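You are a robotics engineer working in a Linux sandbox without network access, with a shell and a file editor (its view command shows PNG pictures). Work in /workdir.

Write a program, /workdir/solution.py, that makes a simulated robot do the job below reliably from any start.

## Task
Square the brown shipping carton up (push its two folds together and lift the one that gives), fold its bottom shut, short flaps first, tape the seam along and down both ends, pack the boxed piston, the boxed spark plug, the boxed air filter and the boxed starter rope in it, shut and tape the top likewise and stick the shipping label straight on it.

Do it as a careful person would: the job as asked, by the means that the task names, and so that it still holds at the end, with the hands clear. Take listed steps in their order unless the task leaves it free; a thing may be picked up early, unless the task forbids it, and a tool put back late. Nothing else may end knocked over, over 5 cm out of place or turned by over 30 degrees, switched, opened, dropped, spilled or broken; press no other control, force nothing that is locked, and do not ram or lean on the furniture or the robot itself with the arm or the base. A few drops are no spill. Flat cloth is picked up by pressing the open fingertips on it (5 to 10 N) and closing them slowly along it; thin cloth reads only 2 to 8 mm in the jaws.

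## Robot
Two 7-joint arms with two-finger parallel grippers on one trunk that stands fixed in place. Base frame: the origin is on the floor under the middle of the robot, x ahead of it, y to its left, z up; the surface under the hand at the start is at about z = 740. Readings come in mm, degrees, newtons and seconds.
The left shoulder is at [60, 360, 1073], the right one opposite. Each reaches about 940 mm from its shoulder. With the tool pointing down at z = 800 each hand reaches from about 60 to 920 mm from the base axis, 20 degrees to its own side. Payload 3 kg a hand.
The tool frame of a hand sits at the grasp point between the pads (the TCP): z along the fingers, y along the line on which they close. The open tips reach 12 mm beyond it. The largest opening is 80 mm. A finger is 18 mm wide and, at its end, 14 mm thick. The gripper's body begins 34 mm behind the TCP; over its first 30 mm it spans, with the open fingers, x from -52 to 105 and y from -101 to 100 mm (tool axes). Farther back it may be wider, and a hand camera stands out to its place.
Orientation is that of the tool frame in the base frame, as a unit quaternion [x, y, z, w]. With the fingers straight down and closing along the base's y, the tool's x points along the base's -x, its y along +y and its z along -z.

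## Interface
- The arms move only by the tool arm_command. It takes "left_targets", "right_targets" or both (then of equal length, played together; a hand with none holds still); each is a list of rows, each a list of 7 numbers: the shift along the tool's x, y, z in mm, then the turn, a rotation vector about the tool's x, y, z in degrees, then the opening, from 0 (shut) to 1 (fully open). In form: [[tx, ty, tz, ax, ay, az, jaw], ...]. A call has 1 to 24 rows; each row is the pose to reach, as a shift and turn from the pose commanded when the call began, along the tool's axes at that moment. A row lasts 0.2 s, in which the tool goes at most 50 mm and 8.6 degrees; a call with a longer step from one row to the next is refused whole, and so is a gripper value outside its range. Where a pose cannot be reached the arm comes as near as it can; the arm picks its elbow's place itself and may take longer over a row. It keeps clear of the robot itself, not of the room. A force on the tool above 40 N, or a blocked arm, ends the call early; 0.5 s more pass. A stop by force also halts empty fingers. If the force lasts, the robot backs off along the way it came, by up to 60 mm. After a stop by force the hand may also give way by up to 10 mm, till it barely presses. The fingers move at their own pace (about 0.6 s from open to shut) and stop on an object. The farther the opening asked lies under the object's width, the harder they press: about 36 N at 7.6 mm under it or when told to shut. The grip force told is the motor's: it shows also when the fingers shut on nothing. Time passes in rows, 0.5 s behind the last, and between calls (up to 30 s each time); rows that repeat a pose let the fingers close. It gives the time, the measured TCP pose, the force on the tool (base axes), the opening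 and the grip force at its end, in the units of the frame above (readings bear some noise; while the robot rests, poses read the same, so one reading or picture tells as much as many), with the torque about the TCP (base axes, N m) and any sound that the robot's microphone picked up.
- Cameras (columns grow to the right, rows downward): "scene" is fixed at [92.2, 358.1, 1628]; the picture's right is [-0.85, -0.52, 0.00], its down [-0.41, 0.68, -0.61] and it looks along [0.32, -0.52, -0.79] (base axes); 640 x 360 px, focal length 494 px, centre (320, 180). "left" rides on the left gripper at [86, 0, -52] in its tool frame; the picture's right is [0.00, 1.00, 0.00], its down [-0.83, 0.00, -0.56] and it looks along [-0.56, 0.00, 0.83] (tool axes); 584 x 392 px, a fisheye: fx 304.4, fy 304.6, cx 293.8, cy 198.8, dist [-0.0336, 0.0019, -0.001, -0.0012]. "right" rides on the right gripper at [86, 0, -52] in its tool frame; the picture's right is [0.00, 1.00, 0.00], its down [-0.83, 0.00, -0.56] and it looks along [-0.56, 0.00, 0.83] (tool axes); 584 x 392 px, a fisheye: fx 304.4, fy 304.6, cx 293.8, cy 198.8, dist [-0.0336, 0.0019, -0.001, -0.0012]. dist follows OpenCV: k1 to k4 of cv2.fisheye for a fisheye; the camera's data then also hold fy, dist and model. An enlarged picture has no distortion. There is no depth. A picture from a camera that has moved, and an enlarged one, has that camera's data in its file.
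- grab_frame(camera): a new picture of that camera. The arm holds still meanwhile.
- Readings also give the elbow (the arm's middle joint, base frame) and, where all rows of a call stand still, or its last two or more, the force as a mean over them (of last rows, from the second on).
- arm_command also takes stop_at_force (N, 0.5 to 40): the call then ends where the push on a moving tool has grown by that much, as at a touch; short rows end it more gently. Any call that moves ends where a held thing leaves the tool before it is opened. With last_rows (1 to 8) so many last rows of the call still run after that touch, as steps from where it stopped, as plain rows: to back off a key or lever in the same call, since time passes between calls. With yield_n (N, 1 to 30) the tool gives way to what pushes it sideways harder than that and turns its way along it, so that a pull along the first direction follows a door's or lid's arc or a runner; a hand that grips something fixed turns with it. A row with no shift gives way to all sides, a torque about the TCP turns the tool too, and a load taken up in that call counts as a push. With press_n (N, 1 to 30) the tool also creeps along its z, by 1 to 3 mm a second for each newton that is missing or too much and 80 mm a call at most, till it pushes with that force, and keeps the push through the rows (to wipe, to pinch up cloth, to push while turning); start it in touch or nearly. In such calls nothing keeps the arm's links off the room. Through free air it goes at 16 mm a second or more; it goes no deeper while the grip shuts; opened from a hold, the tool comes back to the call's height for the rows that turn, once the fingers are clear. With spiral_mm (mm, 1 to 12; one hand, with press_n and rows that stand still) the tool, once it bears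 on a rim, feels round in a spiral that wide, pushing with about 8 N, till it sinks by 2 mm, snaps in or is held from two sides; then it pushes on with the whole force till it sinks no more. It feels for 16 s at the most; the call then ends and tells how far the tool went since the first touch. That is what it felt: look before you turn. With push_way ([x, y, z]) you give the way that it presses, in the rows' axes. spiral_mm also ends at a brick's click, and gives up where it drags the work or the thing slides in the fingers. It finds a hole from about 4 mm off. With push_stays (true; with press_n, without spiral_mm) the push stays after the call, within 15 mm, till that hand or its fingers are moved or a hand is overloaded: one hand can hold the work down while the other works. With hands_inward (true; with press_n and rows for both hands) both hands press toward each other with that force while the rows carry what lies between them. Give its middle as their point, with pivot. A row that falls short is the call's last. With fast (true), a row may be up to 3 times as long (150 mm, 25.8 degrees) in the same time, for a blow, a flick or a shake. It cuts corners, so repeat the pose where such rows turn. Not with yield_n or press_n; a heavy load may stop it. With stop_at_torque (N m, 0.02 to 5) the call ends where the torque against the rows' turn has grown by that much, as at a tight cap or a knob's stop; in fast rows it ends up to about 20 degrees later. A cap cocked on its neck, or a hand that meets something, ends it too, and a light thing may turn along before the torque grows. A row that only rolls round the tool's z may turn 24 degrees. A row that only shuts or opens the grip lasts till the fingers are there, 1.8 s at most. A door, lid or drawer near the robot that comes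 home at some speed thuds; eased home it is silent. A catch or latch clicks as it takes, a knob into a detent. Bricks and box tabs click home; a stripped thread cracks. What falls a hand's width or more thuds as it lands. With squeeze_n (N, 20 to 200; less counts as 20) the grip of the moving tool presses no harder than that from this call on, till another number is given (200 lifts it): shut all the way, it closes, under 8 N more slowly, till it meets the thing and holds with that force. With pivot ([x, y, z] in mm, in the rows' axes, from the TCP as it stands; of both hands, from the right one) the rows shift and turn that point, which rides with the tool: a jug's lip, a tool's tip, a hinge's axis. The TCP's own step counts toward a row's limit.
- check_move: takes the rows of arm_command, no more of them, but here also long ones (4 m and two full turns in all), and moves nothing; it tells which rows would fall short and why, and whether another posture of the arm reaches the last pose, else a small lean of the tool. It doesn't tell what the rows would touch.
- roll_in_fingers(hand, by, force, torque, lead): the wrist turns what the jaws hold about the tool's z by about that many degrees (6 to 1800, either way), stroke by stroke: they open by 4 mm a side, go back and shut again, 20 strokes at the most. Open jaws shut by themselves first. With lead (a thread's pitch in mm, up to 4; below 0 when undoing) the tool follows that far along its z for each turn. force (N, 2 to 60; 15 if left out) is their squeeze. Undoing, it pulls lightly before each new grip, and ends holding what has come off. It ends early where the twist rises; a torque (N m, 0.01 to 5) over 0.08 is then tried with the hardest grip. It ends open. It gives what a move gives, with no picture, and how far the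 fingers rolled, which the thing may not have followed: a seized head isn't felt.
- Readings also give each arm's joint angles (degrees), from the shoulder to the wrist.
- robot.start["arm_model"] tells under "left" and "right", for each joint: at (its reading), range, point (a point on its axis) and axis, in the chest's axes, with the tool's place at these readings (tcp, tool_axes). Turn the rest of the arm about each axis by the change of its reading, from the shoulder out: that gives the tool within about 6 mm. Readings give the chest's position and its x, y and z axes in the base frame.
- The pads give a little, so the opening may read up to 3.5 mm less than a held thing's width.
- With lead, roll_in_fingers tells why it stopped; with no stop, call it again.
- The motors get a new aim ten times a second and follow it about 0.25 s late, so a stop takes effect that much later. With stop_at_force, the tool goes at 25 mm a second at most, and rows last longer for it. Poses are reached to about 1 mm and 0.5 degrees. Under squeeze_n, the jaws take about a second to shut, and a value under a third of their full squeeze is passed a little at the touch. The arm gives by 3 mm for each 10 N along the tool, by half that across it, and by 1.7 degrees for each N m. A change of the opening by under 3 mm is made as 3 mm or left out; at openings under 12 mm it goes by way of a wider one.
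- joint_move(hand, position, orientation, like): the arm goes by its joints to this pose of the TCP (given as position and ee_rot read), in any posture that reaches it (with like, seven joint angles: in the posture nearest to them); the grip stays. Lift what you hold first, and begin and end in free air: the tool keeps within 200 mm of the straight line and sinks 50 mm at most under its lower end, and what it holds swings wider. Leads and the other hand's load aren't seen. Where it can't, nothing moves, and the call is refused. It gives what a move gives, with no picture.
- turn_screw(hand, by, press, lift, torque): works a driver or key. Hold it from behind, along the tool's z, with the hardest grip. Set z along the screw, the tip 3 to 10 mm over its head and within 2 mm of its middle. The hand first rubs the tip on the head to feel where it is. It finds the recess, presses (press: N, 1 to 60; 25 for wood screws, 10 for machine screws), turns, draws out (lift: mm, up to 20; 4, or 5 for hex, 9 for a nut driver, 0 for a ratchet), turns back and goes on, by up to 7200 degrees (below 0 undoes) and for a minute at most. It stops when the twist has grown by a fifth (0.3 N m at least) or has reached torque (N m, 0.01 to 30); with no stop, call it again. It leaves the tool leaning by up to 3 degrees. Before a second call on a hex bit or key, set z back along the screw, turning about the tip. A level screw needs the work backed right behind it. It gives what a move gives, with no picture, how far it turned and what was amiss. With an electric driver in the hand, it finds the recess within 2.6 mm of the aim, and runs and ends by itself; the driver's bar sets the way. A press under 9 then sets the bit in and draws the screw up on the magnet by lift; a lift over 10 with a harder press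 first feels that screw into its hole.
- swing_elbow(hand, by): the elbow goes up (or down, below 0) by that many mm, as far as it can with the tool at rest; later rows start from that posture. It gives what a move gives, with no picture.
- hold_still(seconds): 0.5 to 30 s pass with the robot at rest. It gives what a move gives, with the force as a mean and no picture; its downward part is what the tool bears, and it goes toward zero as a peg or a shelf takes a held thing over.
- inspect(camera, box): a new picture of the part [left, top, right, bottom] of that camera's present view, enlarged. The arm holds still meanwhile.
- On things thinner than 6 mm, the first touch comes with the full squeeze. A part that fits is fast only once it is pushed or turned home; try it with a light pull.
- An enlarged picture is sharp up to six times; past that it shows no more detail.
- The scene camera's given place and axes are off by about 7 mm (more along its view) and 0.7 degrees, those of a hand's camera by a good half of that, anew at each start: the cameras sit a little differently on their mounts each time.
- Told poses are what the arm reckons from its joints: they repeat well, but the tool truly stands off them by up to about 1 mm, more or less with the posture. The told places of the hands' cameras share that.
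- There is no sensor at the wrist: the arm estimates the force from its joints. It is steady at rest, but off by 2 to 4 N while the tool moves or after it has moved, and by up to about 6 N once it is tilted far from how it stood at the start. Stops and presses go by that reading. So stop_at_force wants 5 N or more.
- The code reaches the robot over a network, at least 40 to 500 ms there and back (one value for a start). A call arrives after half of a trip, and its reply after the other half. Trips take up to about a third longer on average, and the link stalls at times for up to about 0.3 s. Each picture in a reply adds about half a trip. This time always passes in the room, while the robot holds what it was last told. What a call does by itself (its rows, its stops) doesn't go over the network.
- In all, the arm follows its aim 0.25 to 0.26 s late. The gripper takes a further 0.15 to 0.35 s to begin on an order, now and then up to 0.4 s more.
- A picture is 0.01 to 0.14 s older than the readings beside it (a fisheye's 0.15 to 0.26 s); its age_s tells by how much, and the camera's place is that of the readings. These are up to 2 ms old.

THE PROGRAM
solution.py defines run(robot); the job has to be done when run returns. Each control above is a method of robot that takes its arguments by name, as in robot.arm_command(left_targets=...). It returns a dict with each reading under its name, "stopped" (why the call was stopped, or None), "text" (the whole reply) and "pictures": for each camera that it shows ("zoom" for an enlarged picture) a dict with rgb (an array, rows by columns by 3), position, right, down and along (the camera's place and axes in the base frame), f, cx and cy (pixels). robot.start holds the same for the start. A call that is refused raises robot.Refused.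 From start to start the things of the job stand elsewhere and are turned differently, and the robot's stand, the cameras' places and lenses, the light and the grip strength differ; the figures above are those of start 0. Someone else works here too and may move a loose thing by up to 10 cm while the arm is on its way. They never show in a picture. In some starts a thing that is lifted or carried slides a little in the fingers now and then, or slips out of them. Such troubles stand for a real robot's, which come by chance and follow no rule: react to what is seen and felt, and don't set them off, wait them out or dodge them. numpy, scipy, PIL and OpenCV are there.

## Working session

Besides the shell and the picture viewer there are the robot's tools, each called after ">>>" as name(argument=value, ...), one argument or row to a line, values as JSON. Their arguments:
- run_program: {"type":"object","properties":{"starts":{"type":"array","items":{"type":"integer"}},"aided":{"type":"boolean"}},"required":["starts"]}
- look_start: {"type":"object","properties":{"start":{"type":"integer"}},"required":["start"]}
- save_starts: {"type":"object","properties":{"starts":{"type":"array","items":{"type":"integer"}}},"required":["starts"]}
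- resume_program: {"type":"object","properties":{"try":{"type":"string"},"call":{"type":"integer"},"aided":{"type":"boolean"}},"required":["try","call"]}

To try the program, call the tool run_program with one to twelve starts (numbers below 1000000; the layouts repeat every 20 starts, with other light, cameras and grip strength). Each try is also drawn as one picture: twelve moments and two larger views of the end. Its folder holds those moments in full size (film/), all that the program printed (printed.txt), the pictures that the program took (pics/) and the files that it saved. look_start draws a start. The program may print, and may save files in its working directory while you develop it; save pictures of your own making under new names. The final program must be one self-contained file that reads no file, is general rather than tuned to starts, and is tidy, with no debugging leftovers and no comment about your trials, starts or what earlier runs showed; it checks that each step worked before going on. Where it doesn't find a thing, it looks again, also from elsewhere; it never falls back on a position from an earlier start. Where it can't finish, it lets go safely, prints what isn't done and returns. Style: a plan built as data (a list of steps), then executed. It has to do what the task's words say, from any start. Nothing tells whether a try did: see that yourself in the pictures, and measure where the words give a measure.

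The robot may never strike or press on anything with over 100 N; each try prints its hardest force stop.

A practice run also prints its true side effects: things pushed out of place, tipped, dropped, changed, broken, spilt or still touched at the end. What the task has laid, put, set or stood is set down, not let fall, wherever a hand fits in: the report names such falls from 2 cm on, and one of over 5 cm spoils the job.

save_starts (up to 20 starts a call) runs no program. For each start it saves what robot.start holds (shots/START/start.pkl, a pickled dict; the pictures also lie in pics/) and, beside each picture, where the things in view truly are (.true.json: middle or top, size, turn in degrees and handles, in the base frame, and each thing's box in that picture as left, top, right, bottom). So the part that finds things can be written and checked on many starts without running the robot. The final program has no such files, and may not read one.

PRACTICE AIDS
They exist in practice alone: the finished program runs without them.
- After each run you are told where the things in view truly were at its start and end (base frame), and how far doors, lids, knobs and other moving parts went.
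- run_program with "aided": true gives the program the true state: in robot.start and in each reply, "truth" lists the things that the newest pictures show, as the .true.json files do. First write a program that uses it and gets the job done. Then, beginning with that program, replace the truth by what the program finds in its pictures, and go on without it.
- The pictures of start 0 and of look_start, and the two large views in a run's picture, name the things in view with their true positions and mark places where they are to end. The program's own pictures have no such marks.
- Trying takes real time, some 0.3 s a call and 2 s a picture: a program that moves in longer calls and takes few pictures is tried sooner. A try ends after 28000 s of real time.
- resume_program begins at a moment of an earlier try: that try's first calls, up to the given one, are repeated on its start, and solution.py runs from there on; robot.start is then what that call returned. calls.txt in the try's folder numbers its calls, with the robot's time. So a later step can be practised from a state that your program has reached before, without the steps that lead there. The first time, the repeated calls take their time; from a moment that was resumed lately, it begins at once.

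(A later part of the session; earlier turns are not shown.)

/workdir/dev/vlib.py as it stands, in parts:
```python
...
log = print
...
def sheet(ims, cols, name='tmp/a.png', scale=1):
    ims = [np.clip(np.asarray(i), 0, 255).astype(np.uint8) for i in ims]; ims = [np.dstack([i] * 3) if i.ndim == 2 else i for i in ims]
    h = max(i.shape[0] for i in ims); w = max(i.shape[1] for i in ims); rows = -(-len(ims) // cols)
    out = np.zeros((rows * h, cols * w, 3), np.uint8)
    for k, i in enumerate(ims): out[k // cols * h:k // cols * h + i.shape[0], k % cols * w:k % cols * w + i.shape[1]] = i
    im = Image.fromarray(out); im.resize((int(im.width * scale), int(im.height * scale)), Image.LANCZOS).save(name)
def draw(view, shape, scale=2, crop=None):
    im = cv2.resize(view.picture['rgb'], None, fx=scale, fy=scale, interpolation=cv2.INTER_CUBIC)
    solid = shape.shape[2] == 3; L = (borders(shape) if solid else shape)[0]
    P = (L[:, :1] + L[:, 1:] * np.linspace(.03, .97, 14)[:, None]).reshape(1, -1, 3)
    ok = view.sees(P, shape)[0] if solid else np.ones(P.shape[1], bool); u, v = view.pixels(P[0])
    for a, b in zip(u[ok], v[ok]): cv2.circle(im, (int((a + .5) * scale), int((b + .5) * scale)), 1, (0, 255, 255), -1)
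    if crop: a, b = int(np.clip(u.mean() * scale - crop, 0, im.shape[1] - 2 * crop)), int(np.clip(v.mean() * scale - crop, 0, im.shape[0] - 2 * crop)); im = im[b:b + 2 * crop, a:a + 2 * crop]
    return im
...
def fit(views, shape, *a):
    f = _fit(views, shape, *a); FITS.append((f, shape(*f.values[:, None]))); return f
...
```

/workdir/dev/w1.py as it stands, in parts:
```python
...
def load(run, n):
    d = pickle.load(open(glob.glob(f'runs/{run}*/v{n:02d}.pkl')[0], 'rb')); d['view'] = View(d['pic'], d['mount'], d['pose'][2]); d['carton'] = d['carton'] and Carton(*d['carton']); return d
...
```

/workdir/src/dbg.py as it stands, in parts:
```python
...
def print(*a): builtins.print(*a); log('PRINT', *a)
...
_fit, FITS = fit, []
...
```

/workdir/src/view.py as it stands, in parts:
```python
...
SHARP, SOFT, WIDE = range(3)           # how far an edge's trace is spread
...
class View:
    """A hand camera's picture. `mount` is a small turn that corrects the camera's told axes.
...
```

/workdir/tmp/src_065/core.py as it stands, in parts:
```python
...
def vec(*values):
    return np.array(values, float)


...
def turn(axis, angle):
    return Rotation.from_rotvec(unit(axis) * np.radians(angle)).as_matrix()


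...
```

```bash
cd /workdir; cat src/view.py
```

```text
# ---------------------------------------------------------------- pictures

SHARP, SOFT, WIDE = range(3)           # how far an edge's trace is spread
CAMERA_AT = vec(86, 0, -52)
CAMERA_AXES = np.column_stack([Y, vec(-.827, 0, -.562), vec(-.562, 0, .827)])


def looking(eye, target, down):
    """The hand's pose that puts its camera at eye, looking at target."""
    z = unit(target - eye)
    y = unit(down - z * (down @ z))
    R = np.column_stack([np.cross(y, z), y, z]) @ CAMERA_AXES.T
    return Pose(eye - R @ CAMERA_AT, R, 80)


def blurred(image, sigma):
    return cv2.GaussianBlur(image, (0, 0), sigma, borderType=cv2.BORDER_CONSTANT)


def sample(image, u, v):
    values = cv2.remap(image, u.reshape(-1, u.shape[-1]), v.reshape(-1, v.shape[-1]), cv2.INTER_LINEAR)
    return values.reshape(u.shape + image.shape[2:])


def floor_plan(x, y, z, step):
    """Points of a level plane as an image: rows along x, columns along y."""
    return np.dstack(np.broadcast_arrays(np.arange(*x, step)[:, None], np.arange(*y, step), z))


class View:
    """A hand camera's picture. `mount` is a small turn that corrects the camera's told axes.

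    `tone` holds brightness, redness and blueness against the table's wood; `edges` the edges' strength and direction.
    """

    def __init__(self, picture, mount, jaw=80):
        self.picture, self.p = picture, vec(*picture['position'])
        self.R = self.axes(mount)
        red, green, blue = np.moveaxis(np.log(picture['rgb'].astype(np.float32) + 12), 2, 0)
        self.colour = np.dstack([(red + green + blue) / 3, red - green, blue - green])
        gap = max(0, 1.4 * jaw - 22)
        half = np.array([(228, 4), (284, 100), (284, 320), (221, 320), (gap + 76, 260), (gap, 260), (gap, 362)])
        clear_of_fingers = np.vstack([half, half[::-1] * (-1, 1)]) + (picture['cx'], 0)
        self.usable = cv2.fillPoly(np.zeros_like(red), [np.int32(clear_of_fingers)], 1)
        tone = blurred(self.colour, 1)
        wood = tone[(self.usable > 0) & (tone[..., 0] > 4.4) & (abs(tone[..., 2] + .35) < .25)]
        require(len(wood), 'a camera does not show the table')
        wood = wood[abs(wood[:, 2] - np.percentile(wood[:, 2], 35, method='nearest')) < .08]
        self.tone = tone - np.median(wood[wood[:, 1] <= np.percentile(wood[:, 1], 40)], 0)
        smooth = blurred(self.colour * np.float32([1, 3, 1.5]), 1.2)
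        du, dv = (cv2.Sobel(smooth, -1, *order, scale=1 / 8) for order in ((1, 0), (0, 1)))
        steep = np.sqrt((du * du + dv * dv).sum(2))
        edges = np.dstack([(du * du - dv * dv).sum(2), 2 * (du * dv).sum(2)]) * (self.usable / (steep + 1e-6) / (steep + .04))[..., None]
        self.edges = [blurred(edges, .8), blurred(edges, 2.7), blurred(edges, 1.5) + blurred(edges, 5)]

    def axes(self, mount):
        told = np.column_stack([self.picture[name] for name in ('right', 'down', 'along')])
        return told @ Rotation.from_rotvec(mount, degrees=True).as_matrix()

    def pixels(self, points):
        picture = self.picture
        x, y, z = np.moveaxis(np.float32((points - self.p) @ self.R), -1, 0)
        r = np.hypot(x, y) + 1e-6
        angle = np.arctan2(r, z)
        k = angle / r * np.polyval(np.float32([*picture['dist'][::-1], 1]), angle * angle)
        return np.float32(picture['cx'] + picture['f'] * k * x), np.float32(picture['cy'] + picture['fy'] * k * y)

    def at(self, image, points):
        return sample(image, *self.pixels(points))

    def support(self, points, steps, spread):
        """How clearly the picture has an edge at each point, running along its step."""
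        (u, v), (u2, v2) = self.pixels(points), self.pixels(points + steps)
        du, dv = u2 - u, v2 - v
        edges = sample(self.edges[spread], u, v)
        return (edges[..., 0] * (dv * dv - du * du) - 2 * edges[..., 1] * du * dv) / (du * du + dv * dv + 1e-6)

    def sees(self, points, panels):
        """Whether the panels leave the points in sight, for each hypothesis."""
        corner, a, b = np.moveaxis(np.float32(panels), 2, 0)
        normal = np.cross(a, b)
        into = np.linalg.inv(np.stack([a, b, normal / np.linalg.norm(normal, axis=-1, keepdims=True)], -1))
        eye = into @ (np.float32(self.p) - corner)[..., None]
        local = into @ np.float32(points).transpose(0, 2, 1)[:, None] - into @ corner[..., None]
        depth = local[:, :, 2]
        way = depth / (depth - eye[:, :, 2] + 1e-3)
        u, v = (local[:, :, k] + (eye[:, :, k] - local[:, :, k]) * way for k in (0, 1))
        return ~((depth * np.sign(eye[:, :, 2]) < -1.5) & (abs(u - .5) < .5) & (abs(v - .5) < .5)).any(1)


def calibrate(views):
    """The correction of a camera's mount that makes its rays to the same marks meet."""
    plan = floor_plan((150, 950), (views[0].p[1] - 400, views[0].p[1] + 400), TABLE + 20, 1.25)
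    found, pairs = [], []
    for view in views:
        grey = np.clip(view.at(view.colour[..., 0], plan) * 110 - 380, 0, 255).astype(np.uint8)
        usable = cv2.erode(view.at(view.usable, plan).astype(np.uint8), np.ones((15, 15)))
        marks, looks = cv2.SIFT_create(1500, contrastThreshold=.01).detectAndCompute(grey, usable)
        if len(marks) < 20:
            raise Trouble('a camera shows too little')
        found.append((view, plan[0, 0] + 1.25 * np.array([(mark.pt[1] - .25, mark.pt[0] - .25, 0) for mark in marks]), looks))
    for (view, spots, looks), (other, other_spots, other_looks) in combinations(found, 2):
        unlike = cdist(looks, other_looks) + 1e3 * (cdist(spots, other_spots) > 70)
        best, second = np.sort(unlike, 1)[:, :2].T
        sure = (best < .7 * second) & (best < 250)
        pairs.append(((view, spots[sure]), (other, other_spots[unlike.argmin(1)[sure]])))

    def misses(mount):
        gaps = [mount / .4]
        for pair in pairs:
            rays = [(spots - view.p) @ view.R @ view.axes(mount).T for view, spots in pair]
            slopes = [ray[:, :2] / ray[:, 2:] for ray in rays]
            hits = [view.p[:2] + slope * (TABLE + 20 - view.p[2]) for (view, _), slope in zip(pair, slopes)]
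            gap, drift = hits[0] - hits[1], slopes[0] - slopes[1]
            height = -(gap * drift).sum(1, keepdims=True) / ((drift * drift).sum(1, keepdims=True) + .02 ** 2)
            gaps.append(np.c_[gap + height * drift, .02 * height].ravel())
        return np.concatenate(gaps)

    rough = least_squares(misses, np.zeros(3), loss='soft_l1', f_scale=.7).x
    return least_squares(misses, rough, loss='cauchy', f_scale=.7).x


# ---------------------------------------------------------------- paints: how much a pixel looks like a material

def ramp(values, low, high):
    return np.clip((values - low) / (high - low), 0, 1)


def tint(view):
    """The colour as a complex number, 0 for white."""
    return view.tone[..., 1] + .11 + 1j * (view.tone[..., 2] - .255)


def hued(hue, least):
    def paint(view):
        colour = tint(view) * np.exp(-1j * np.radians(hue))
        return ramp(colour.real - 2.5 * abs(colour.imag), least, least + .12)
    return paint


def wooden(view):
    return ramp(view.tone[..., 0], -.5, -.3) * ramp(view.tone[..., 2], .16, .1)


def not_wooden(view):
    return ramp(np.hypot(view.tone[..., 1], view.tone[..., 2]), .1, .2)


def brown(view):
    return ramp(view.tone[..., 1], .025, .055) * ramp(view.tone[..., 2], .12, .06)


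def white(view):
    return ramp(view.tone[..., 0], .15, .35) * ramp(abs(tint(view)), .16, .1)


def grey(view):
    return ramp(view.tone[..., 0], -.35, -.2) * ramp(abs(tint(view)), .15, .1)


def dark(view):
    return ramp(view.tone[..., 0], -.1, -.3) * ramp(abs(tint(view) - .06j), .2, .13)


def showing(views, paint):
    """A function that tells how strongly the views show this paint at given points."""
    images = [np.float32(np.dstack([paint(view) * view.usable, view.usable])) for view in views]

    def at(points):
        total = sum(view.at(image, points) for view, image in zip(views, images))
        return total[..., 0] / np.maximum(total[..., 1], 1)
    return at


def densest(views, region, z, *paints):
    """The point of a level region where these paints (paint, radius) gather most."""
    plan = floor_plan(*region, z, 4)
    heat = np.prod([blurred(showing(views, paint)(plan), radius / 4) for paint, radius in paints], 0)
    return plan.reshape(-1, 3)[heat.argmax()]


# ---------------------------------------------------------------- shapes
# A shape is an array (hypothesis, part, vector, xyz); its parts are panels [corner, side, side] or lines [start, step].

def placed(parts, x, y, yaw):
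    flat = (parts[..., 0] + 1j * parts[..., 1]) * np.exp(1j * np.radians(yaw))[:, None, None]
    flat[:, :, 0] += (x + 1j * y)[:, None]
    return np.stack(np.broadcast_arrays(flat.real, flat.imag, parts[..., 2]), -1)


def borders(panels):
    corner, a, b = np.moveaxis(panels, 2, 0)
    return np.stack([np.concatenate([corner, corner + b, corner, corner + a], 1), np.concatenate([a, a, b, b], 1)], 2)


def tube_shape(x, y, yaw, skew):
    """The carton lying on a long wall: square at a skew of 0, flat at -88."""
    rise = WIDTH * (cos(skew)[:, None] * Z - sin(skew)[:, None] * X)
    run = LENGTH * X + 0 * rise
    corner, panels = (TABLE + BOARD + 1) * Z - (run + rise * X) / 2, []
    for side, half in ((rise, WALL / 2 - 3), (run, WALL / 2), (-rise, WALL / 2 - 3)):
        way = side / np.linalg.norm(side, axis=1, keepdims=True)
        face = corner + BOARD * np.cross(way, Y)
        panels.append(np.broadcast_arrays(face - half * Y, side, 2 * half * Y))
        panels += [np.broadcast_arrays(face + 2 * way + k * half * Y, side - 4 * way, k * FLAP * Y) for k in (-1, 1)]
        corner = corner + side
    return placed(np.transpose(panels, (2, 0, 1, 3)), x, y, yaw)


def carton_shape(z, x, y, yaw, skew, *flaps):
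    """The standing carton with its walls' middle at z; flaps for which no angle is given stand up."""
    across = cos(skew)[:, None] * Y - sin(skew)[:, None] * X
    along, panels = X + 0 * across, []
    walls = [(k * along, LENGTH, WIDTH * across, z + WALL / 2 - 4) for k in (1, -1)] + [(k * across, WIDTH, LENGTH * along, z + WALL / 2) for k in (-1, 1)]
    for (outward, span, side, hinge), angle in zip_longest(walls, flaps):
        middle, top = outward * span / 2 + hinge * Z, FLAP if angle is None else 0
        panels.append(np.broadcast_arrays(middle + outward * BOARD / 2 - side * .505 + top * Z, side * 1.01, (TABLE + BOARD - hinge - top) * Z))
        if angle is not None:
            s, c = sin(angle + 0 * x)[:, None], cos(angle + 0 * x)[:, None]
            panels.append(np.broadcast_arrays(middle + (outward * c + Z * s) * BOARD * (1 + s) / 2 - side * .49, side * .98, FLAP * (Z * c - outward * s)))
    return placed(np.transpose(panels, (2, 0, 1, 3)), x, y, yaw)


def box_shape(box, x, y, yaw):
    """A box's top and sides; of a sheet only its face."""
    a, b, c = (turn(X, box.lean) * box.size).T
    top = box.c[2] * Z + (c - a - b) / 2
    panels = [[top, a, b], [top, a, -c], [top, b, -c], [top + b, a, -c], [top + a, b, -c]]
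    return placed(np.array([part for part in panels if min(np.linalg.norm(part[1:], axis=1)) > 5][:5 if box.size.min() > 5 else 1]), x, y, yaw)


def gun_shape(lean, x, y, yaw):
    """The outline of the tape gun's handle, its rims and, if it is upside down, its plate; x and y give the place to grip."""
    handle = borders(np.array([[[vec(-115, -HANDLE_WIDTH / 2, TABLE + 39), 128 * X, HANDLE_WIDTH * Y]]]))[0, [0, 1, 0, 1, 0, 1, 2, 3]]
    rims = [[level(HUB, TABLE + 55) + radius * heading(angle), radius * (heading(angle + 20) - heading(angle))]
            for radius in (37.5, 54.5) for angle in (range(20, 160, 20) if lean else range(0, 360, 20))]
    corners = [level(corner, TABLE + 55) for corner in ((150, 3), (107, 39), (0, 39), (0, -17), (148, -31))]
    plate = [[a, b - a] for a, b in zip(corners, corners[1:])] * 3 if lean else []
    return placed(np.array([*handle, *rims, *plate]) * (1, cos(lean), 1), x, y, yaw)


def edge_match(views, shape, spread):
    """How well the views bear out each hypothesis' edges."""
    solid, k = shape.shape[2] == 3, np.linspace(.1, .9, 5)
    starts, steps = np.moveaxis(borders(shape) if solid else shape, 2, 0)
    points = (starts[:, :, None] + steps[:, :, None] * k[:, None]).reshape(len(shape), -1, 3)
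    total = seen = 0
    for view in views:
        weights = view.at(view.usable, points) * (view.sees(points, shape) if solid else 1)
        total += (view.support(points, np.repeat(steps, len(k), 1) / 50, spread) * weights).sum(1)
        seen += weights.sum(1)
    return total / (seen + points.shape[1] / 10)


def paint_match(shown, panels):
    """How much of each hypothesis' panels has the paint that is shown."""
    corner, a, b = np.moveaxis(panels[:, :, :, None], 2, 0)
    u, v = grid((.12, .88, 3), (.12, .88, 3)).T[..., None]
    return shown((corner + u * a + v * b).reshape(len(panels), -1, 3)).mean(1)


def best_of(score, middle, span, trials, rounds):
    """The values within middle +- span that score best."""
    crowd = middle + span * np.random.default_rng(0).uniform(-1, 1, (trials // 100, 100, len(span)))
    scores = np.concatenate([score(*batch.T) for batch in crowd])
    crowd = np.vstack([middle, np.vstack(crowd)[np.argsort(-scores)[:12 * len(span)]]])
    return differential_evolution(lambda values: -score(*values), np.c_[middle - span, middle + span], init=crowd, maxiter=rounds, seed=0,
                                  strategy='randtobest1bin', recombination=.9, tol=1e-3, polish=False, vectorized=True, updating='deferred').x


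Fit = namedtuple('Fit', 'score edges paint values')


def fit(views, shape, middle, span, paint=None, spread=SHARP):
    """The values (x, y, yaw, ...) within middle +- span for which the shape best matches the views."""
    shown, span = paint and showing(views, paint), vec(*span)

    def painted(form):
        return paint_match(shown, form) if paint else np.ones(len(form))

    def score(spread, *values):
        form = shape(*values)
        return edge_match(views, form, spread) + painted(form) / 2

    rough = best_of(partial(score, WIDE), vec(*middle), span, 3000, 10 * len(span))
    fine = best_of(partial(score, spread), rough, np.minimum(span, 5), 200, 8 * len(span))
    form = shape(*fine[:, None])
    return Fit(score(spread, *fine[:, None])[0], edge_match(views, form, spread)[0], painted(form)[0], fine)
```

```bash
cd /workdir; cat src/find.py; cat src/dbg.py; cat dev/vlib.py tmp/show.py
```

```text
# ---------------------------------------------------------------- finding things
# A finder takes views, a guess and how far from it to search; it returns the thing, or None if it is not sure.

def around(guess, reach):
    return [(middle - reach, middle + reach) for middle in guess.c[:2]]


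def moved_to(thing, values):
    return thing._replace(c=vec(*values[:2], thing.c[2]), yaw=values[2])


def find_tube(views, guess, reach):
    """The carton before it is stood up: flat, or raised and lying on a long wall."""
    if reach > 60:
        guess = guess._replace(c=densest(views, around(guess, reach + 250), TABLE + 10, (brown, 90)))
    best = max(fit(views, tube_shape, [*guess.c[:2], guess.yaw, skew], [min(reach, 70)] * 2 + [reach / 3, span], brown)
               for skew, span in ((-88, .1), (-45, 23), (0, 22)))
    x, y, yaw, skew = best.values
    return Carton(vec(x, y, TABLE + BOARD + WIDTH / 2 * cos(skew)), yaw, skew) if best.edges > .2 and best.paint > .8 else None


def find_carton(views, guess, reach):
    """The standing carton; the last of the guess' folded flaps may be at any angle."""
    def attempt(middles, spans):
        return fit(views, partial(carton_shape, guess.c[2]), [*guess.c[:2], guess.yaw, 0, *middles], [reach, reach, 4 + reach / 5, 8, *spans], brown, SOFT)

    earlier = guess.flaps[:-1]
    options = [attempt(earlier, [12] * len(earlier))]
    if guess.flaps:
        options.append(attempt([*earlier, 62], [12] * len(earlier) + [52]))
    best = max(options)
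    return moved_to(guess, best.values)._replace(skew=best.values[3], flaps=tuple(best.values[4:])) if best.edges > .2 and best.paint > .7 else None


def find_shut_carton(views, guess, reach):
    best = fit(views, lambda *values: carton_shape(guess.c[2], *values, 90, 90, 90, 90), [*guess.c[:2], guess.yaw, 0], [reach, reach, 4 + reach / 5, 5], brown, SOFT)
    return moved_to(guess, best.values)._replace(skew=best.values[3]) if best.edges > .13 and best.paint > .7 else None


def find_folded_carton(views, guess, reach):
    """The carton with all upper flaps folded, whether the long ones have sprung back or not."""
    return find_carton(views, guess, reach) or find_shut_carton(views, guess, reach)


def find_gun(views, guess, reach):
    """The tape gun, lying on either side."""
    hub = densest(views, around(guess, reach + 100), TABLE + 55, (hued(354, .2), 25), (hued(300, .3), 40))
    handle, red, options = grid((-107, 3, 12), (-4, 4, 2), (-16, -16, 1)), showing(views, hued(354, .2)), [guess]
    for lean, offset in ((0, HUB), (180, HUB + 22 * Y)):
        guns = [Thing(hub - turn(Z, yaw) @ (offset * (1, cos(lean), 1)), yaw, guess.size, lean) for yaw in range(-180, 180, 4)]
        options.append(max(guns, key=lambda gun: red(gun.c + handle @ turn(Z, gun.yaw).T).mean()))
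    fits = [(fit(views, partial(gun_shape, gun.lean), [*gun.c[:2], gun.yaw], [20, 20, 8]), gun) for gun in options]
    best, gun = max(fits, key=lambda found: found[0].edges)
    return moved_to(guess, best.values)._replace(lean=gun.lean) if best.edges > .4 else None


def find_box(name, views, guess, reach):
    """One of the boxed parts, lying on any of its faces."""
    size, *colour = BOXES[name]
    if reach < 60:
        options, span = [guess], [reach, reach, 15]
    else:
        middle = densest(views, around(guess, reach), TABLE + 30, (hued(*colour), 14))
        faces = {round(size[order[2]] / 10): size[order] for order in ([1, 2, 0], [0, 2, 1], [0, 1, 2])}
        options, span = [Thing(level(middle, TABLE + sides[2] / 2), 0, sides) for sides in faces.values()], [size.max() / 2 + 8] * 2 + [95]
    fits = [(fit(views, partial(box_shape, box), [*box.c[:2], box.yaw], span, not_wooden), box) for box in options]
    best, box = max(fits, key=lambda found: found[0].edges + .06 * (found[1].size[2] == size[2]))
    return moved_to(box, best.values) if best.edges > .3 and best.paint > .45 else None


def find_label(views, guess, reach):
    """The label; found afresh, it lies on its feeder, which is toward its own y."""
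    span = [reach, reach, 15]
    if reach > 60:
        guess, span = guess._replace(c=densest(views, around(guess, reach), guess.c[2], (white, 25), (dark, 35))), [45, 45, 95]
    best = fit(views, partial(box_shape, guess), [*guess.c[:2], guess.yaw], span, white)
    label = moved_to(guess, best.values)
    if reach > 60:
        rim = grid((-45, 45, 9), (64, 78, 3), (0, 0, 1))
        label = max(label, label._replace(yaw=label.yaw + 180), key=lambda way: showing(views, dark)(way.c + rim @ way.axes.T).mean())
    return label if best.edges > .4 and best.paint > .4 else None


def find_leaflet(views, guess, reach):
    best = fit(views, partial(box_shape, guess), [*guess.c[:2], guess.yaw], [reach / 2, reach, 25], grey)
    return moved_to(guess, best.values) if best.edges > .3 else None


def taped_share(view, start, run, across):
    """Along how much of a run there is a strip that is redder or glossier than the card on both its sides."""
    stations = start + np.linspace(0, 1, 12)[:, None, None] * run
    strip, *beside = (view.at(view.tone, stations + np.linspace(a, b, 5)[:, None] * across).mean(1) for a, b in ((-12, 12), (-56, -40), (40, 56)))
    contrast = np.min([(strip - card) @ [1, 2.5, 0] for card in beside], 0)
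    return (contrast > .12).mean()


def shows_inside(view, carton, name):
    """Whether the view shows this box's colour in the open carton."""
    spots = carton.c + grid((-105, 105, 43), (-70, 70, 29), (0, 0, 1)) @ turn(Z, carton.yaw).T
    return showing([view], hued(*BOXES[name][1:]))(spots).mean() > .008


def find_table_edge(views):
    plan = floor_plan((120, 600), (-700, 400), TABLE, 2)
    wood = showing(views, wooden)(plan).mean(1)
    return plan[np.argmax(np.convolve(wood, [1, 1, 2, 3, 0, -3, -2, -1, -1], 'valid')) + 4, 0, 0]


class Eyes:
    """Takes pictures with the hands' cameras."""

    def __init__(self, robot, hands):
        self.robot, self.hands = robot, hands
        self.mounts = {side: np.zeros(3) for side in SIDES}
        self.views = {}

    def view(self, side):
        """What the camera shows from where the hand is."""
        self.robot.hold_still(seconds=.5)
        picture = self.robot.grab_frame(camera=side)['pictures'][side]
        self.views[side] = View(picture, self.mounts[side], self.hands.pose(side).jaw)
        return self.views[side]

    def look(self, side, eye, target, down=X):
        self.hands.ready(side, [looking(eye, target, down)])
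        return self.view(side)

    def scan(self, side):
        """Views of one hand's half of the table; the first two, turned against each other, show how the camera sits."""
        k = 1 if side == 'left' else -1
        middle, wide, outer = vec(500, k * 280, TABLE), vec(560, k * 200, TABLE), vec(660, 170, TABLE) if k > 0 else vec(560, -490, TABLE)
        views = [self.look(side, level(middle, HIGH), middle, heading(yaw)) for yaw in (70, -70)]
        views += [self.look(side, level(wide - 120 * X, 1260), wide), self.look(side, level(outer - 80 * X, HIGH), outer)]
        self.mounts[side] = calibrate(views)
        self.hands.ready(side, [PARKED[side]])
        return [View(view.picture, self.mounts[side]) for view in views]

    def viewpoints(self, side, target, height):
        """Views of the target, one after the other: from above, then from elsewhere."""
        for offset in (vec(-50, 0, 0), vec(-90, 130, 0), vec(-90, -130, 0)):
            try:
                yield self.look(side, at_ease(side, target + offset, height), target)
            except Trouble as trouble:
                print(f'No view from there: {trouble}.')

    def find(self, name, side, finder, guess, reach=30, height=1220):
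        """Looks for a thing where it is expected, then farther afield and from elsewhere."""
        views = []
        for view in self.viewpoints(side, guess.c, height):
            views.append(view)
            thing = finder([view], guess, reach)
            if not thing or abs(thing.c - guess.c)[:2].max() > .9 * reach:
                thing = finder(views[-2:], guess, max(reach, 150)) or thing
            if thing:
                return thing
        raise Trouble(f'the {name} is not to be seen')




# ================================================================ development only
import sys, pickle, builtins, traceback, time, base64
from PIL import Image
np.set_printoptions(precision=1, suppress=True, linewidth=200)
_LOG = open('log.txt', 'w')
def log(*a): builtins.print(*a, file=_LOG, flush=True)
def print(*a): builtins.print(*a); log('PRINT', *a)
def truth(rep):
    t = rep.get('truth')
    if isinstance(t, dict): t = t['things']
    return {x['name']: x for x in t or []}
def angles(T):
    c = T.get('brown shipping carton')
    return (f"{c['centre']} {c['yaw']:.0f} {c['tilt']} " if c else '') + ' '.join(sorted(''.join(w[0] for w in n.split()[3:]).rstrip('f') + f"={t['now']:.0f}" for n, t in T.items() if 'now' in t and n.split()[3:] not in (['back', 'wall'],) and (abs(t['now']) > 3.5)))
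def true_carton(T):
    g = lambda n, k='centre': vec(*T['brown shipping carton' + n][k]) if 'brown shipping carton' + n in T else None
    pairs = [(g(' left wall'), g(' right wall')), (g(''), g(' back wall'))]
    cs = [(a + b) / 2 for a, b in pairs if a is not None and b is not None]
    t = T.get('brown shipping carton')
    return (np.mean(cs, 0), t['yaw']) if cs and t else None
class Spy:
    def __init__(s, robot):
        s._r = robot; s.start = dict(robot.start); s.Refused = robot.Refused; s.n = 0; s.T = {}; s.where = {}; s.t = 0
        if 'arm_model' not in s.start: s.start['arm_model'] = MODEL['arm_model']; s.start['chest position'] = MODEL['chest position']
    def __getattr__(s, k):
        f = getattr(s._r, k)
        def call(**kw):
            try: r = f(**kw)
            except s.Refused as e: log('   REFUSED', k, str(e)[:150]); s.n += 1; raise
            s.n += 1; s.t = r.get('time', s.t)
            if k == 'grab_frame':
                s.T = truth(r)
                for n, t in s.T.items():
                    if 'centre' in t and (n == 'brown shipping carton' or 'carton' not in n):
                        if n in s.where and 'carton' not in n and np.linalg.norm(s.where[n] - t['centre']) > 12: log('   MOVED', n, s.where[n], t['centre'], t['yaw'], t.get('tilt'))
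                        s.where[n] = vec(*t['centre'])
            if k == 'joint_move': log('   jm', kw['hand'], vec(*r[kw['hand'] + '_joint angles']).round())
            for l in r['text'].split('\n'):
                if l and (('heard' in l) or 'leant' in l or 'out of reach' in l): log(f'   > #{s.n}', l[:150])
            if r.get('stopped') and 'as much as' not in r['stopped']: log(f'   STOP #{s.n}', r['stopped'][:160])
            return r
        return call
_move = Hands.move
def move(self, *a, **k):
    try: return _move(self, *a, **k)
    finally:
        f = sys._getframe(1)
        while f.f_code.co_name in ('go', 'both', 'shift', 'set_jaw', 'move'): f = f.f_back
        s = ''.join(f" | {side[0]} z{self.pose(side).p[2]:.0f} d{self.pose(side).p - self.aim[side].p} F{self.force(side)} w{self.pose(side).jaw}" + (f" g{self.reply[side + '_finger_force']:.0f} T{(self.wrench(side)[1] * 100).round()}" if self.aim[side].jaw == 0 else '') for side in SIDES if self.aim[side].p[2] < HIGH - 5 or self.aim[side].jaw == 0)
        s += ''.join(f" | q{side[0]} {self.joints(side).round().astype(int).tolist()}".replace(', ', ',') for side in SIDES if side in k)
        if s: log(f"  . #{self.robot.n} {f.f_code.co_name}+{f.f_lineno - f.f_code.co_firstlineno}{s}")
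Hands.move = move
_fit, FITS = fit, []
def fit(*a):
    f = _fit(*a); FITS.append(f); return f
_view, NV = Eyes.view, [0]
def view(self, side):
    v = _view(self, side); NV[0] += 1; job = JOB[0]
    pickle.dump(dict(pic=v.picture, T=self.robot.T, mount=self.mounts[side], pose=tuple(self.hands.pose(side)), step=STEP[0], carton=job.carton and tuple(job.carton)), open(f'v{NV[0]:02d}.pkl', 'wb'))
    return v
Eyes.view = view
def logged(name):
    f = globals()[name]
    def g(*a):
        t0 = time.process_time(); r = f(*a); T = JOB[0].hands.robot.T; err = ''
        key = {'find_gun': 'red tape gun', 'find_label': 'shipping label', 'find_box': 'boxed ' + str(a[0])}.get(name)
        if r and key in T:
            c = vec(*T[key]['centre']) + (turn(Z, T[key]['yaw']) @ vec(-37.1, -16.9 * cos(r.lean), 0) if name == 'find_gun' else 0); err = f"err {(r.c - c)[:2]} {wrap(r.yaw - T[key]['yaw'], 90):.1f}"
        if r and isinstance(r, Carton):
            t = true_carton(T); err = (f'err {(r.c - t[0])[:2]} {wrap(r.yaw - t[1], 90):.1f}' if t else '') + f' skew {r.skew:.0f} {vec(*r.flaps).round()} | {angles(T).split("]")[-1]}'
        log(f'   v{NV[0]:02d}', name[5:], *a[:name == 'find_box'], '/'.join(f'{x.edges:.2f},{x.paint:.2f}' for x in FITS).replace('0.', '.'), f'{r.c[:2]} {r.yaw:.1f}' if r else 'NONE', err, f'{time.process_time() - t0:.0f}s'); FITS.clear()
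        return r
    globals()[name] = g
for _n in ('find_tube', 'find_carton', 'find_shut_carton', 'find_gun', 'find_box', 'find_label', 'find_leaflet'): logged(_n)
_tp = taped_share
def taped_share(*a): r = _tp(*a); log(f'   v{NV[0]:02d} taped', round(float(r), 2)); return r
def after(name, side):
    f = getattr(Job, name)
    def g(self, *a): r = f(self, *a); shot(self, side, f'{name}{NV[0]}'); T = self.hands.robot.T.get('red tape gun'); p = self.hands.pose('right'); log('   gun in hand', T and ((vec(*T['centre']) - p.p) @ p.R @ GUN_GRIP.T, T['yaw'], T['tilt'])); return r
    setattr(Job, name, g)
for _n in ('take_gun', 'hold_shut', 'roll_tape'): after(_n, 'right')
_succeeds = succeeds
def succeeds(job, name, deed):
    def traced(job):
        try: deed(job)
        except Trouble: log('   @', [f'{f.name}' for f in traceback.extract_tb(sys.exc_info()[2])][1:]); raise
    return _succeeds(job, name, traced)
JOB, STEP = [None], ['']
def plain(x):
    if isinstance(x, dict): return {k: plain(v) for k, v in x.items()}
    if isinstance(x, (Thing, Carton, Pose)): return (type(x).__name__, tuple(x))
    return x
def rich(x):
    if isinstance(x, dict): return {k: rich(v) for k, v in x.items()}
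    if isinstance(x, tuple): return globals()[x[0]](*x[1])
    return x
def shot(job, side, name):
    rep = job.hands.robot.grab_frame(camera=side); Image.fromarray(rep['pictures'][side]['rgb']).save(name + '.png')
    pickle.dump(dict(pic=rep['pictures'][side], T=truth(rep), mount=job.eyes.mounts.get(side), pose=side in SIDES and tuple(job.hands.pose(side)), carton=tuple(job.carton)), open(f'w_{name}.pkl', 'wb'))
def start_job(robot):
    job = JOB[0] = Job(Spy(robot))
    if STATE:
        st = rich(pickle.loads(base64.b64decode(STATE))); st.pop('rests', 0); job.eyes.mounts = st.pop('mounts'); job.hands.aim = st.pop('aim'); job.__dict__.update(st)
        for arm in job.hands.arms.values(): arm.obstacles = [job.things['leaflet']]
    return job
def run(robot):
    job = start_job(robot); t0 = time.time()
    for i, step in list(enumerate(PLAN))[FIRST:LAST]:
        STEP[0] = step.name; log(f'== {i} {step.name} [{job.hands.robot.t:.0f}s] #{job.hands.robot.n} real {time.time() - t0:.0f}')
        st = {k: v for k, v in job.__dict__.items() if k not in ('hands', 'eyes', 'sight')}
        pickle.dump((CALL0 + job.hands.robot.n, plain(dict(st, mounts=job.eyes.mounts, aim=job.hands.aim))), open(f's{i:02d}.pkl', 'wb'))
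        try: ok = carry_out(job, step)
        except Exception: log(traceback.format_exc()[-900:]); builtins.print('CRASH', step.name); return
        if not ok:
            print('GAVE UP', step.name)
            if step.vital or job.held: return
    log('== end', f'[{job.hands.robot.t:.0f}s] real {time.time() - t0:.0f}'); builtins.print('done')
"""offline vision helpers: DATA[n][view] = (pic, truth, pose)"""
import sys, os, pickle, glob, json, time
os.chdir('/workdir')
for f in ('core','view','find'): exec(open(f'src/{f}.py').read())
from PIL import Image, ImageDraw
np.set_printoptions(precision=1, suppress=True, linewidth=200)
log = print
DATA = {int(f.split('start')[1][:3]) - 100: pickle.load(open(f, 'rb')) for f in sorted(glob.glob('runs/*_start1[01][0-9]/survey.pkl'))}
TRUE = {int(k): v for k, v in json.load(open('dev/extra.json')).items()}
def sheet(ims, cols, name='tmp/a.png', scale=1):
    ims = [np.clip(np.asarray(i), 0, 255).astype(np.uint8) for i in ims]; ims = [np.dstack([i] * 3) if i.ndim == 2 else i for i in ims]
    h = max(i.shape[0] for i in ims); w = max(i.shape[1] for i in ims); rows = -(-len(ims) // cols)
    out = np.zeros((rows * h, cols * w, 3), np.uint8)
    for k, i in enumerate(ims): out[k // cols * h:k // cols * h + i.shape[0], k % cols * w:k % cols * w + i.shape[1]] = i
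    im = Image.fromarray(out); im.resize((int(im.width * scale), int(im.height * scale)), Image.LANCZOS).save(name)
def draw(view, shape, scale=2, crop=None):
    im = cv2.resize(view.picture['rgb'], None, fx=scale, fy=scale, interpolation=cv2.INTER_CUBIC)
    solid = shape.shape[2] == 3; L = (borders(shape) if solid else shape)[0]
    P = (L[:, :1] + L[:, 1:] * np.linspace(.03, .97, 14)[:, None]).reshape(1, -1, 3)
    ok = view.sees(P, shape)[0] if solid else np.ones(P.shape[1], bool); u, v = view.pixels(P[0])
    for a, b in zip(u[ok], v[ok]): cv2.circle(im, (int((a + .5) * scale), int((b + .5) * scale)), 1, (0, 255, 255), -1)
    if crop: a, b = int(np.clip(u.mean() * scale - crop, 0, im.shape[1] - 2 * crop)), int(np.clip(v.mean() * scale - crop, 0, im.shape[0] - 2 * crop)); im = im[b:b + 2 * crop, a:a + 2 * crop]
    return im
one = lambda P: [np.array([p]) for p in P]
_fit = fit; FITS = []
def fit(views, shape, *a):
    f = _fit(views, shape, *a); FITS.append((f, shape(*f.values[:, None]))); return f
def scores():
    s = '/'.join(f'{f.edges:.2f},{f.paint:.2f}' for f, _ in FITS).replace('0.', '.'); FITS.clear(); return s
"""usage: tmp/show.py run cols scale names...: montage of saved views"""
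import sys, glob, pickle, os
exec(open('/workdir/dev/vlib.py').read())
d = glob.glob(f'runs/{sys.argv[1]}*')[0]
ims = [pickle.load(open(f'{d}/{n}.pkl' if os.path.exists(f'{d}/{n}.pkl') else f'{d}/w_{n}.pkl', 'rb'))['pic']['rgb'] for n in sys.argv[4:]]
sheet(ims, int(sys.argv[2]), scale=float(sys.argv[3]))
```

```bash
cd /workdir; cat > tmp/g2.py <<'E'
exec(open('/workdir/dev/vlib.py').read())
import re
ims=[]
for d in sorted(glob.glob('runs/068*')):
    L=[l for l in open(d+'/log.txt') if ' gun ' in l and l.strip().startswith('v')]
    print(d)
    for l in L[:6]: print('   ',l.strip()[:130])
E
python tmp/g2.py
```

```text
runs/068_start402
    v08 gun .65,1.00/.65,1.00/.32,1.00 [ 406.9 -525.7] 1.1 err [-0.6 -1.5] -0.9 1s
    v18 gun .71,1.00/.71,1.00/.36,1.00 [ 404.7 -525.4] 1.0 err [-2.8 -1.2] -1.0 0s
    v19 gun .39,1.00/.39,1.00/.37,1.00 NONE  1s
    v22 gun .71,1.00/.71,1.00/.36,1.00 [ 404.7 -525.4] 1.0 err [-2.8 -1.2] -1.0 1s
    v23 gun .39,1.00/.39,1.00/.37,1.00 NONE  1s
    v26 gun .71,1.00/.71,1.00/.35,1.00 [ 404.8 -525.8] 1.2 err [-2.7 -1.6] -0.8 1s
runs/068_start403
    v08 gun .74,1.00/.74,1.00/.36,1.00 [ 506.8 -475.2] 1.1 err [-0.7 -1. ] -0.9 1s
    v18 gun .74,1.00/.74,1.00/.39,1.00 [ 507.4 -476.1] 1.2 err [-0.1 -1.9] -0.8 1s
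    v19 gun .65,1.00/.65,1.00/.38,1.00 [ 511.1 -478.8] 1.3 err [ 3.6 -4.6] -0.7 1s
    v24 gun .74,1.00/.74,1.00/.39,1.00 [ 508.9 -476.5] 0.5 err [ 0.7 -1.9] -0.5 1s
    v25 gun .66,1.00/.66,1.00/.39,1.00 [ 512.3 -479. ] 0.4 err [ 4.1 -4.5] -0.6 2s
    v49 gun .74,1.00/.74,1.00/.39,1.00 [ 510.3 -477.6] -0.1 err [ 0.1 -2. ] -1.1 1s
runs/068_start405
    v08 gun .69,1.00/.69,1.00/.34,1.00 [ 456.5 -476.6] 1.6 err [-1.  -2.5] -0.4 1s
    v18 gun .73,1.00/.73,1.00/.37,1.00 [ 457.5 -476.6] 1.5 err [ 0.  -2.4] -0.5 1s
    v19 gun .53,1.00/.53,1.00/.41,1.00 [ 459.  -473.4] 1.6 err [1.4 0.8] -0.4 1s
    v44 gun .73,1.00/.73,1.00/.37,1.00 [ 458.6 -478.7] 0.8 err [ 0.4 -3.2] -0.2 1s
    v45 gun .55,1.00/.55,1.00/.40,1.00 [ 460.1 -475.2] 0.8 err [1.9 0.4] -0.2 1s
runs/068_start406
    v08 gun .73,1.00/.73,1.00/.37,1.00 [ 507. -525.] 1.9 err [-0.6 -0.8] -0.1 1s
    v20 gun .74,1.00/.74,1.00/.39,1.00 [ 505.4 -525.4] 1.8 err [-2.1 -1.2] -0.2 1s
    v21 gun .42,1.00/.42,1.00/.37,1.00 [ 501.7 -524.2] 1.9 err [-5.8 -0.1] -0.1 1s
    v25 gun .74,1.00/.74,1.00/.38,1.00 [ 506.  -526.5] 1.1 err [-2.5 -1.4] -0.9 1s
    v26 gun .42,1.00/.42,1.00/.39,1.00 [ 502.1 -525.7] 1.5 err [-6.4 -0.5] -0.5 1s
    v30 gun .74,1.00/.74,1.00/.38,1.00 [ 506.7 -526.9] 0.8 err [-1.5 -1.4] -0.2 1s
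runs/068_start412
    v08 gun .72,1.00/.72,1.00/.38,1.00 [ 556.1 -523. ] 1.6 err [-1.5  1.2] -0.4 1s
    v18 gun .74,1.00/.74,1.00/.36,1.00 [ 555.8 -524.3] 1.6 err [-1.7 -0.1] -0.4 0s
    v19 gun .36,1.00/.36,1.00/.37,1.00 NONE  1s
    v22 gun .73,1.00/.73,1.00/.38,1.00 [ 555.6 -524.3] 1.5 err [-1.9 -0.1] -0.5 1s
    v23 gun .37,1.00/.37,1.00/.38,1.00 NONE  1s
    v26 gun .73,1.00/.73,1.00/.39,1.00 [ 555.5 -524.1] 1.4 err [-2.  0.] -0.6 1s
runs/068_start413
    v08 gun .68,1.00/.75,1.00/.39,1.00 [ 556.8 -526.5] 1.6 err [-0.7 -2.3] -0.4 1s
    v17 gun .74,1.00/.74,1.00/.39,1.00 [ 556.1 -526.8] 1.3 err [-1.4 -2.6] -0.7 0s
    v18 gun .69,1.00/.69,1.00/.38,1.00 [ 555.7 -526.5] 1.3 err [-1.8 -2.4] -0.7 0s
    v54 gun .74,1.00/.74,1.00/.39,1.00 [ 558.1 -529.6] 0.6 err [-0.1 -3.1] -0.4 1s
    v55 gun .68,1.00/.68,1.00/.38,1.00 [ 557.2 -529.1] 0.5 err [-1.  -2.6] -0.5 1s
runs/068_start418
    v08 gun .74,1.00/.74,1.00/.38,1.00 [ 555.6 -525.4] 1.3 err [-1.9 -1.2] -0.7 1s
    v18 gun .29,1.00/.74,1.00/.37,1.00 [ 545.7 -589.8] 15.5 err [-0.3 -0.4] -0.5 0s
    v18 gun .29,1.00/.74,1.00/.37,1.00 [ 545.7 -589.8] 15.5 err [-0.3 -0.4] -0.5 1s
    v19 gun .44,1.00/.44,1.00/.41,1.00 [ 546.1 -588.2] 15.0 err [0.1 1.3] -1.0 1s
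runs/068_start419
    v08 gun .67,1.00/.74,1.00/.38,1.00 [ 557.8 -527.8] 1.9 err [ 0.2 -3.7] -0.1 1s
    v18 gun .75,1.00/.75,1.00/.39,1.00 [ 557.5 -526.9] 1.6 err [-0.  -2.8] -0.4 0s
    v19 gun .69,1.00/.69,1.00/.39,1.00 [ 557.4 -522.1] 1.2 err [-0.1  2.1] -0.8 1s
    v24 gun .75,1.00/.75,1.00/.39,1.00 [ 560.4 -530.1] 1.4 err [-0.2 -2.9] -0.6 1s
    v25 gun .67,1.00/.67,1.00/.39,1.00 [ 560.4 -525.3] 1.1 err [-0.2  1.9] -0.9 2s
    v30 gun .75,1.00/.75,1.00/.40,1.00 [ 563.2 -532.6] 1.2 err [-0.3 -2.5] -0.8 1s
```

```bash
cd /workdir; cat > tmp/g2.py <<'E'
exec(open('/workdir/dev/vlib.py').read())
import re
ims=[]
for d in sorted(glob.glob('runs/068*')):
    L=[l.split() for l in open(d+'/log.txt') if ' gun ' in l and l.strip().startswith('v')]
    for l in L[1:3]:
        D=pickle.load(open(f'{d}/{l[0]}.pkl','rb')); v=View(D['pic'],D['mount'],D['pose'][2]); T=D['T']['red tape gun']
        c=vec(*T['centre'])+turn(Z,T['yaw'])@vec(-37.1,-16.9,0)
        out=[]
        for sp in (SHARP,SOFT):
            for lean,off in ((0,0),(180,0),(0,45)):
                f=fit([v],partial(gun_shape,lean),[c[0]+off,c[1]+off,T['yaw']],[20,20,8],None,sp); out.append(f'{f.edges:.2f}'+(f' {(f.values[:2]-c[:2])}' if not lean and not off else ''))
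            out.append('|')
        print(d[-3:],l[0],v.p[2].round(),*out)
        if l is L[2]: ims.append(draw(v,FITS[-6][1],1))
sheet(ims,3)
E
python tmp/g2.py
```

```text
402 v18 1221.0 0.71 [-2.8 -1.2] 0.25 0.07 | 0.55 [-2.8 -1.3] 0.21 0.04 |
402 v19 924.0 0.39 [-4.1  0.8] 0.11 0.09 | 0.35 [-3.6  1.5] 0.08 0.07 |
403 v18 1220.0 0.74 [-0.  -1.8] 0.28 0.07 | 0.60 [ 0.3 -1.9] 0.23 0.05 |
403 v19 923.0 0.65 [ 3.7 -4.6] 0.16 0.11 | 0.56 [ 3.8 -4.4] 0.12 0.08 |
405 v18 1219.0 0.73 [ 0.1 -2.4] 0.29 0.09 | 0.60 [ 0.4 -2.5] 0.24 0.07 |
405 v19 924.0 0.53 [1.5 0.7] 0.12 0.11 | 0.49 [0.7 0.9] 0.08 0.08 |
406 v20 1221.0 0.74 [-2.  -1.3] 0.26 0.07 | 0.60 [-2.  -1.2] 0.22 0.05 |
406 v21 924.0 0.42 [-5.8 -0. ] 0.14 0.11 | 0.39 [-5.4  0.2] 0.11 0.09 |
412 v18 1220.0 0.74 [-1.9 -0.1] 0.24 0.07 | 0.59 [-1.5 -0.3] 0.21 0.04 |
412 v19 924.0 0.36 [-4.2 -1.9] 0.15 0.11 | 0.32 [-5.3 -2.2] 0.12 0.09 |
413 v17 1220.0 0.74 [-1.5 -2.6] 0.27 0.07 | 0.59 [-1.4 -2.7] 0.23 0.05 |
413 v18 924.0 0.69 [-1.9 -2.3] 0.15 0.13 | 0.58 [-1.5 -2.2] 0.11 0.09 |
418 v18 1221.0 0.74 [-0.1 -0.4] 0.26 0.13 | 0.58 [-0.  -0.6] 0.22 0.13 |
418 v18 1221.0 0.74 [-0.1 -0.4] 0.26 0.13 | 0.58 [-0.  -0.6] 0.22 0.13 |
419 v18 1221.0 0.75 [-0.1 -2.7] 0.27 0.17 | 0.61 [-0.  -2.9] 0.22 0.17 |
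419 v19 923.0 0.69 [-0.  2.] 0.15 0.10 | 0.58 [0.3 2. ] 0.11 0.08 |
```

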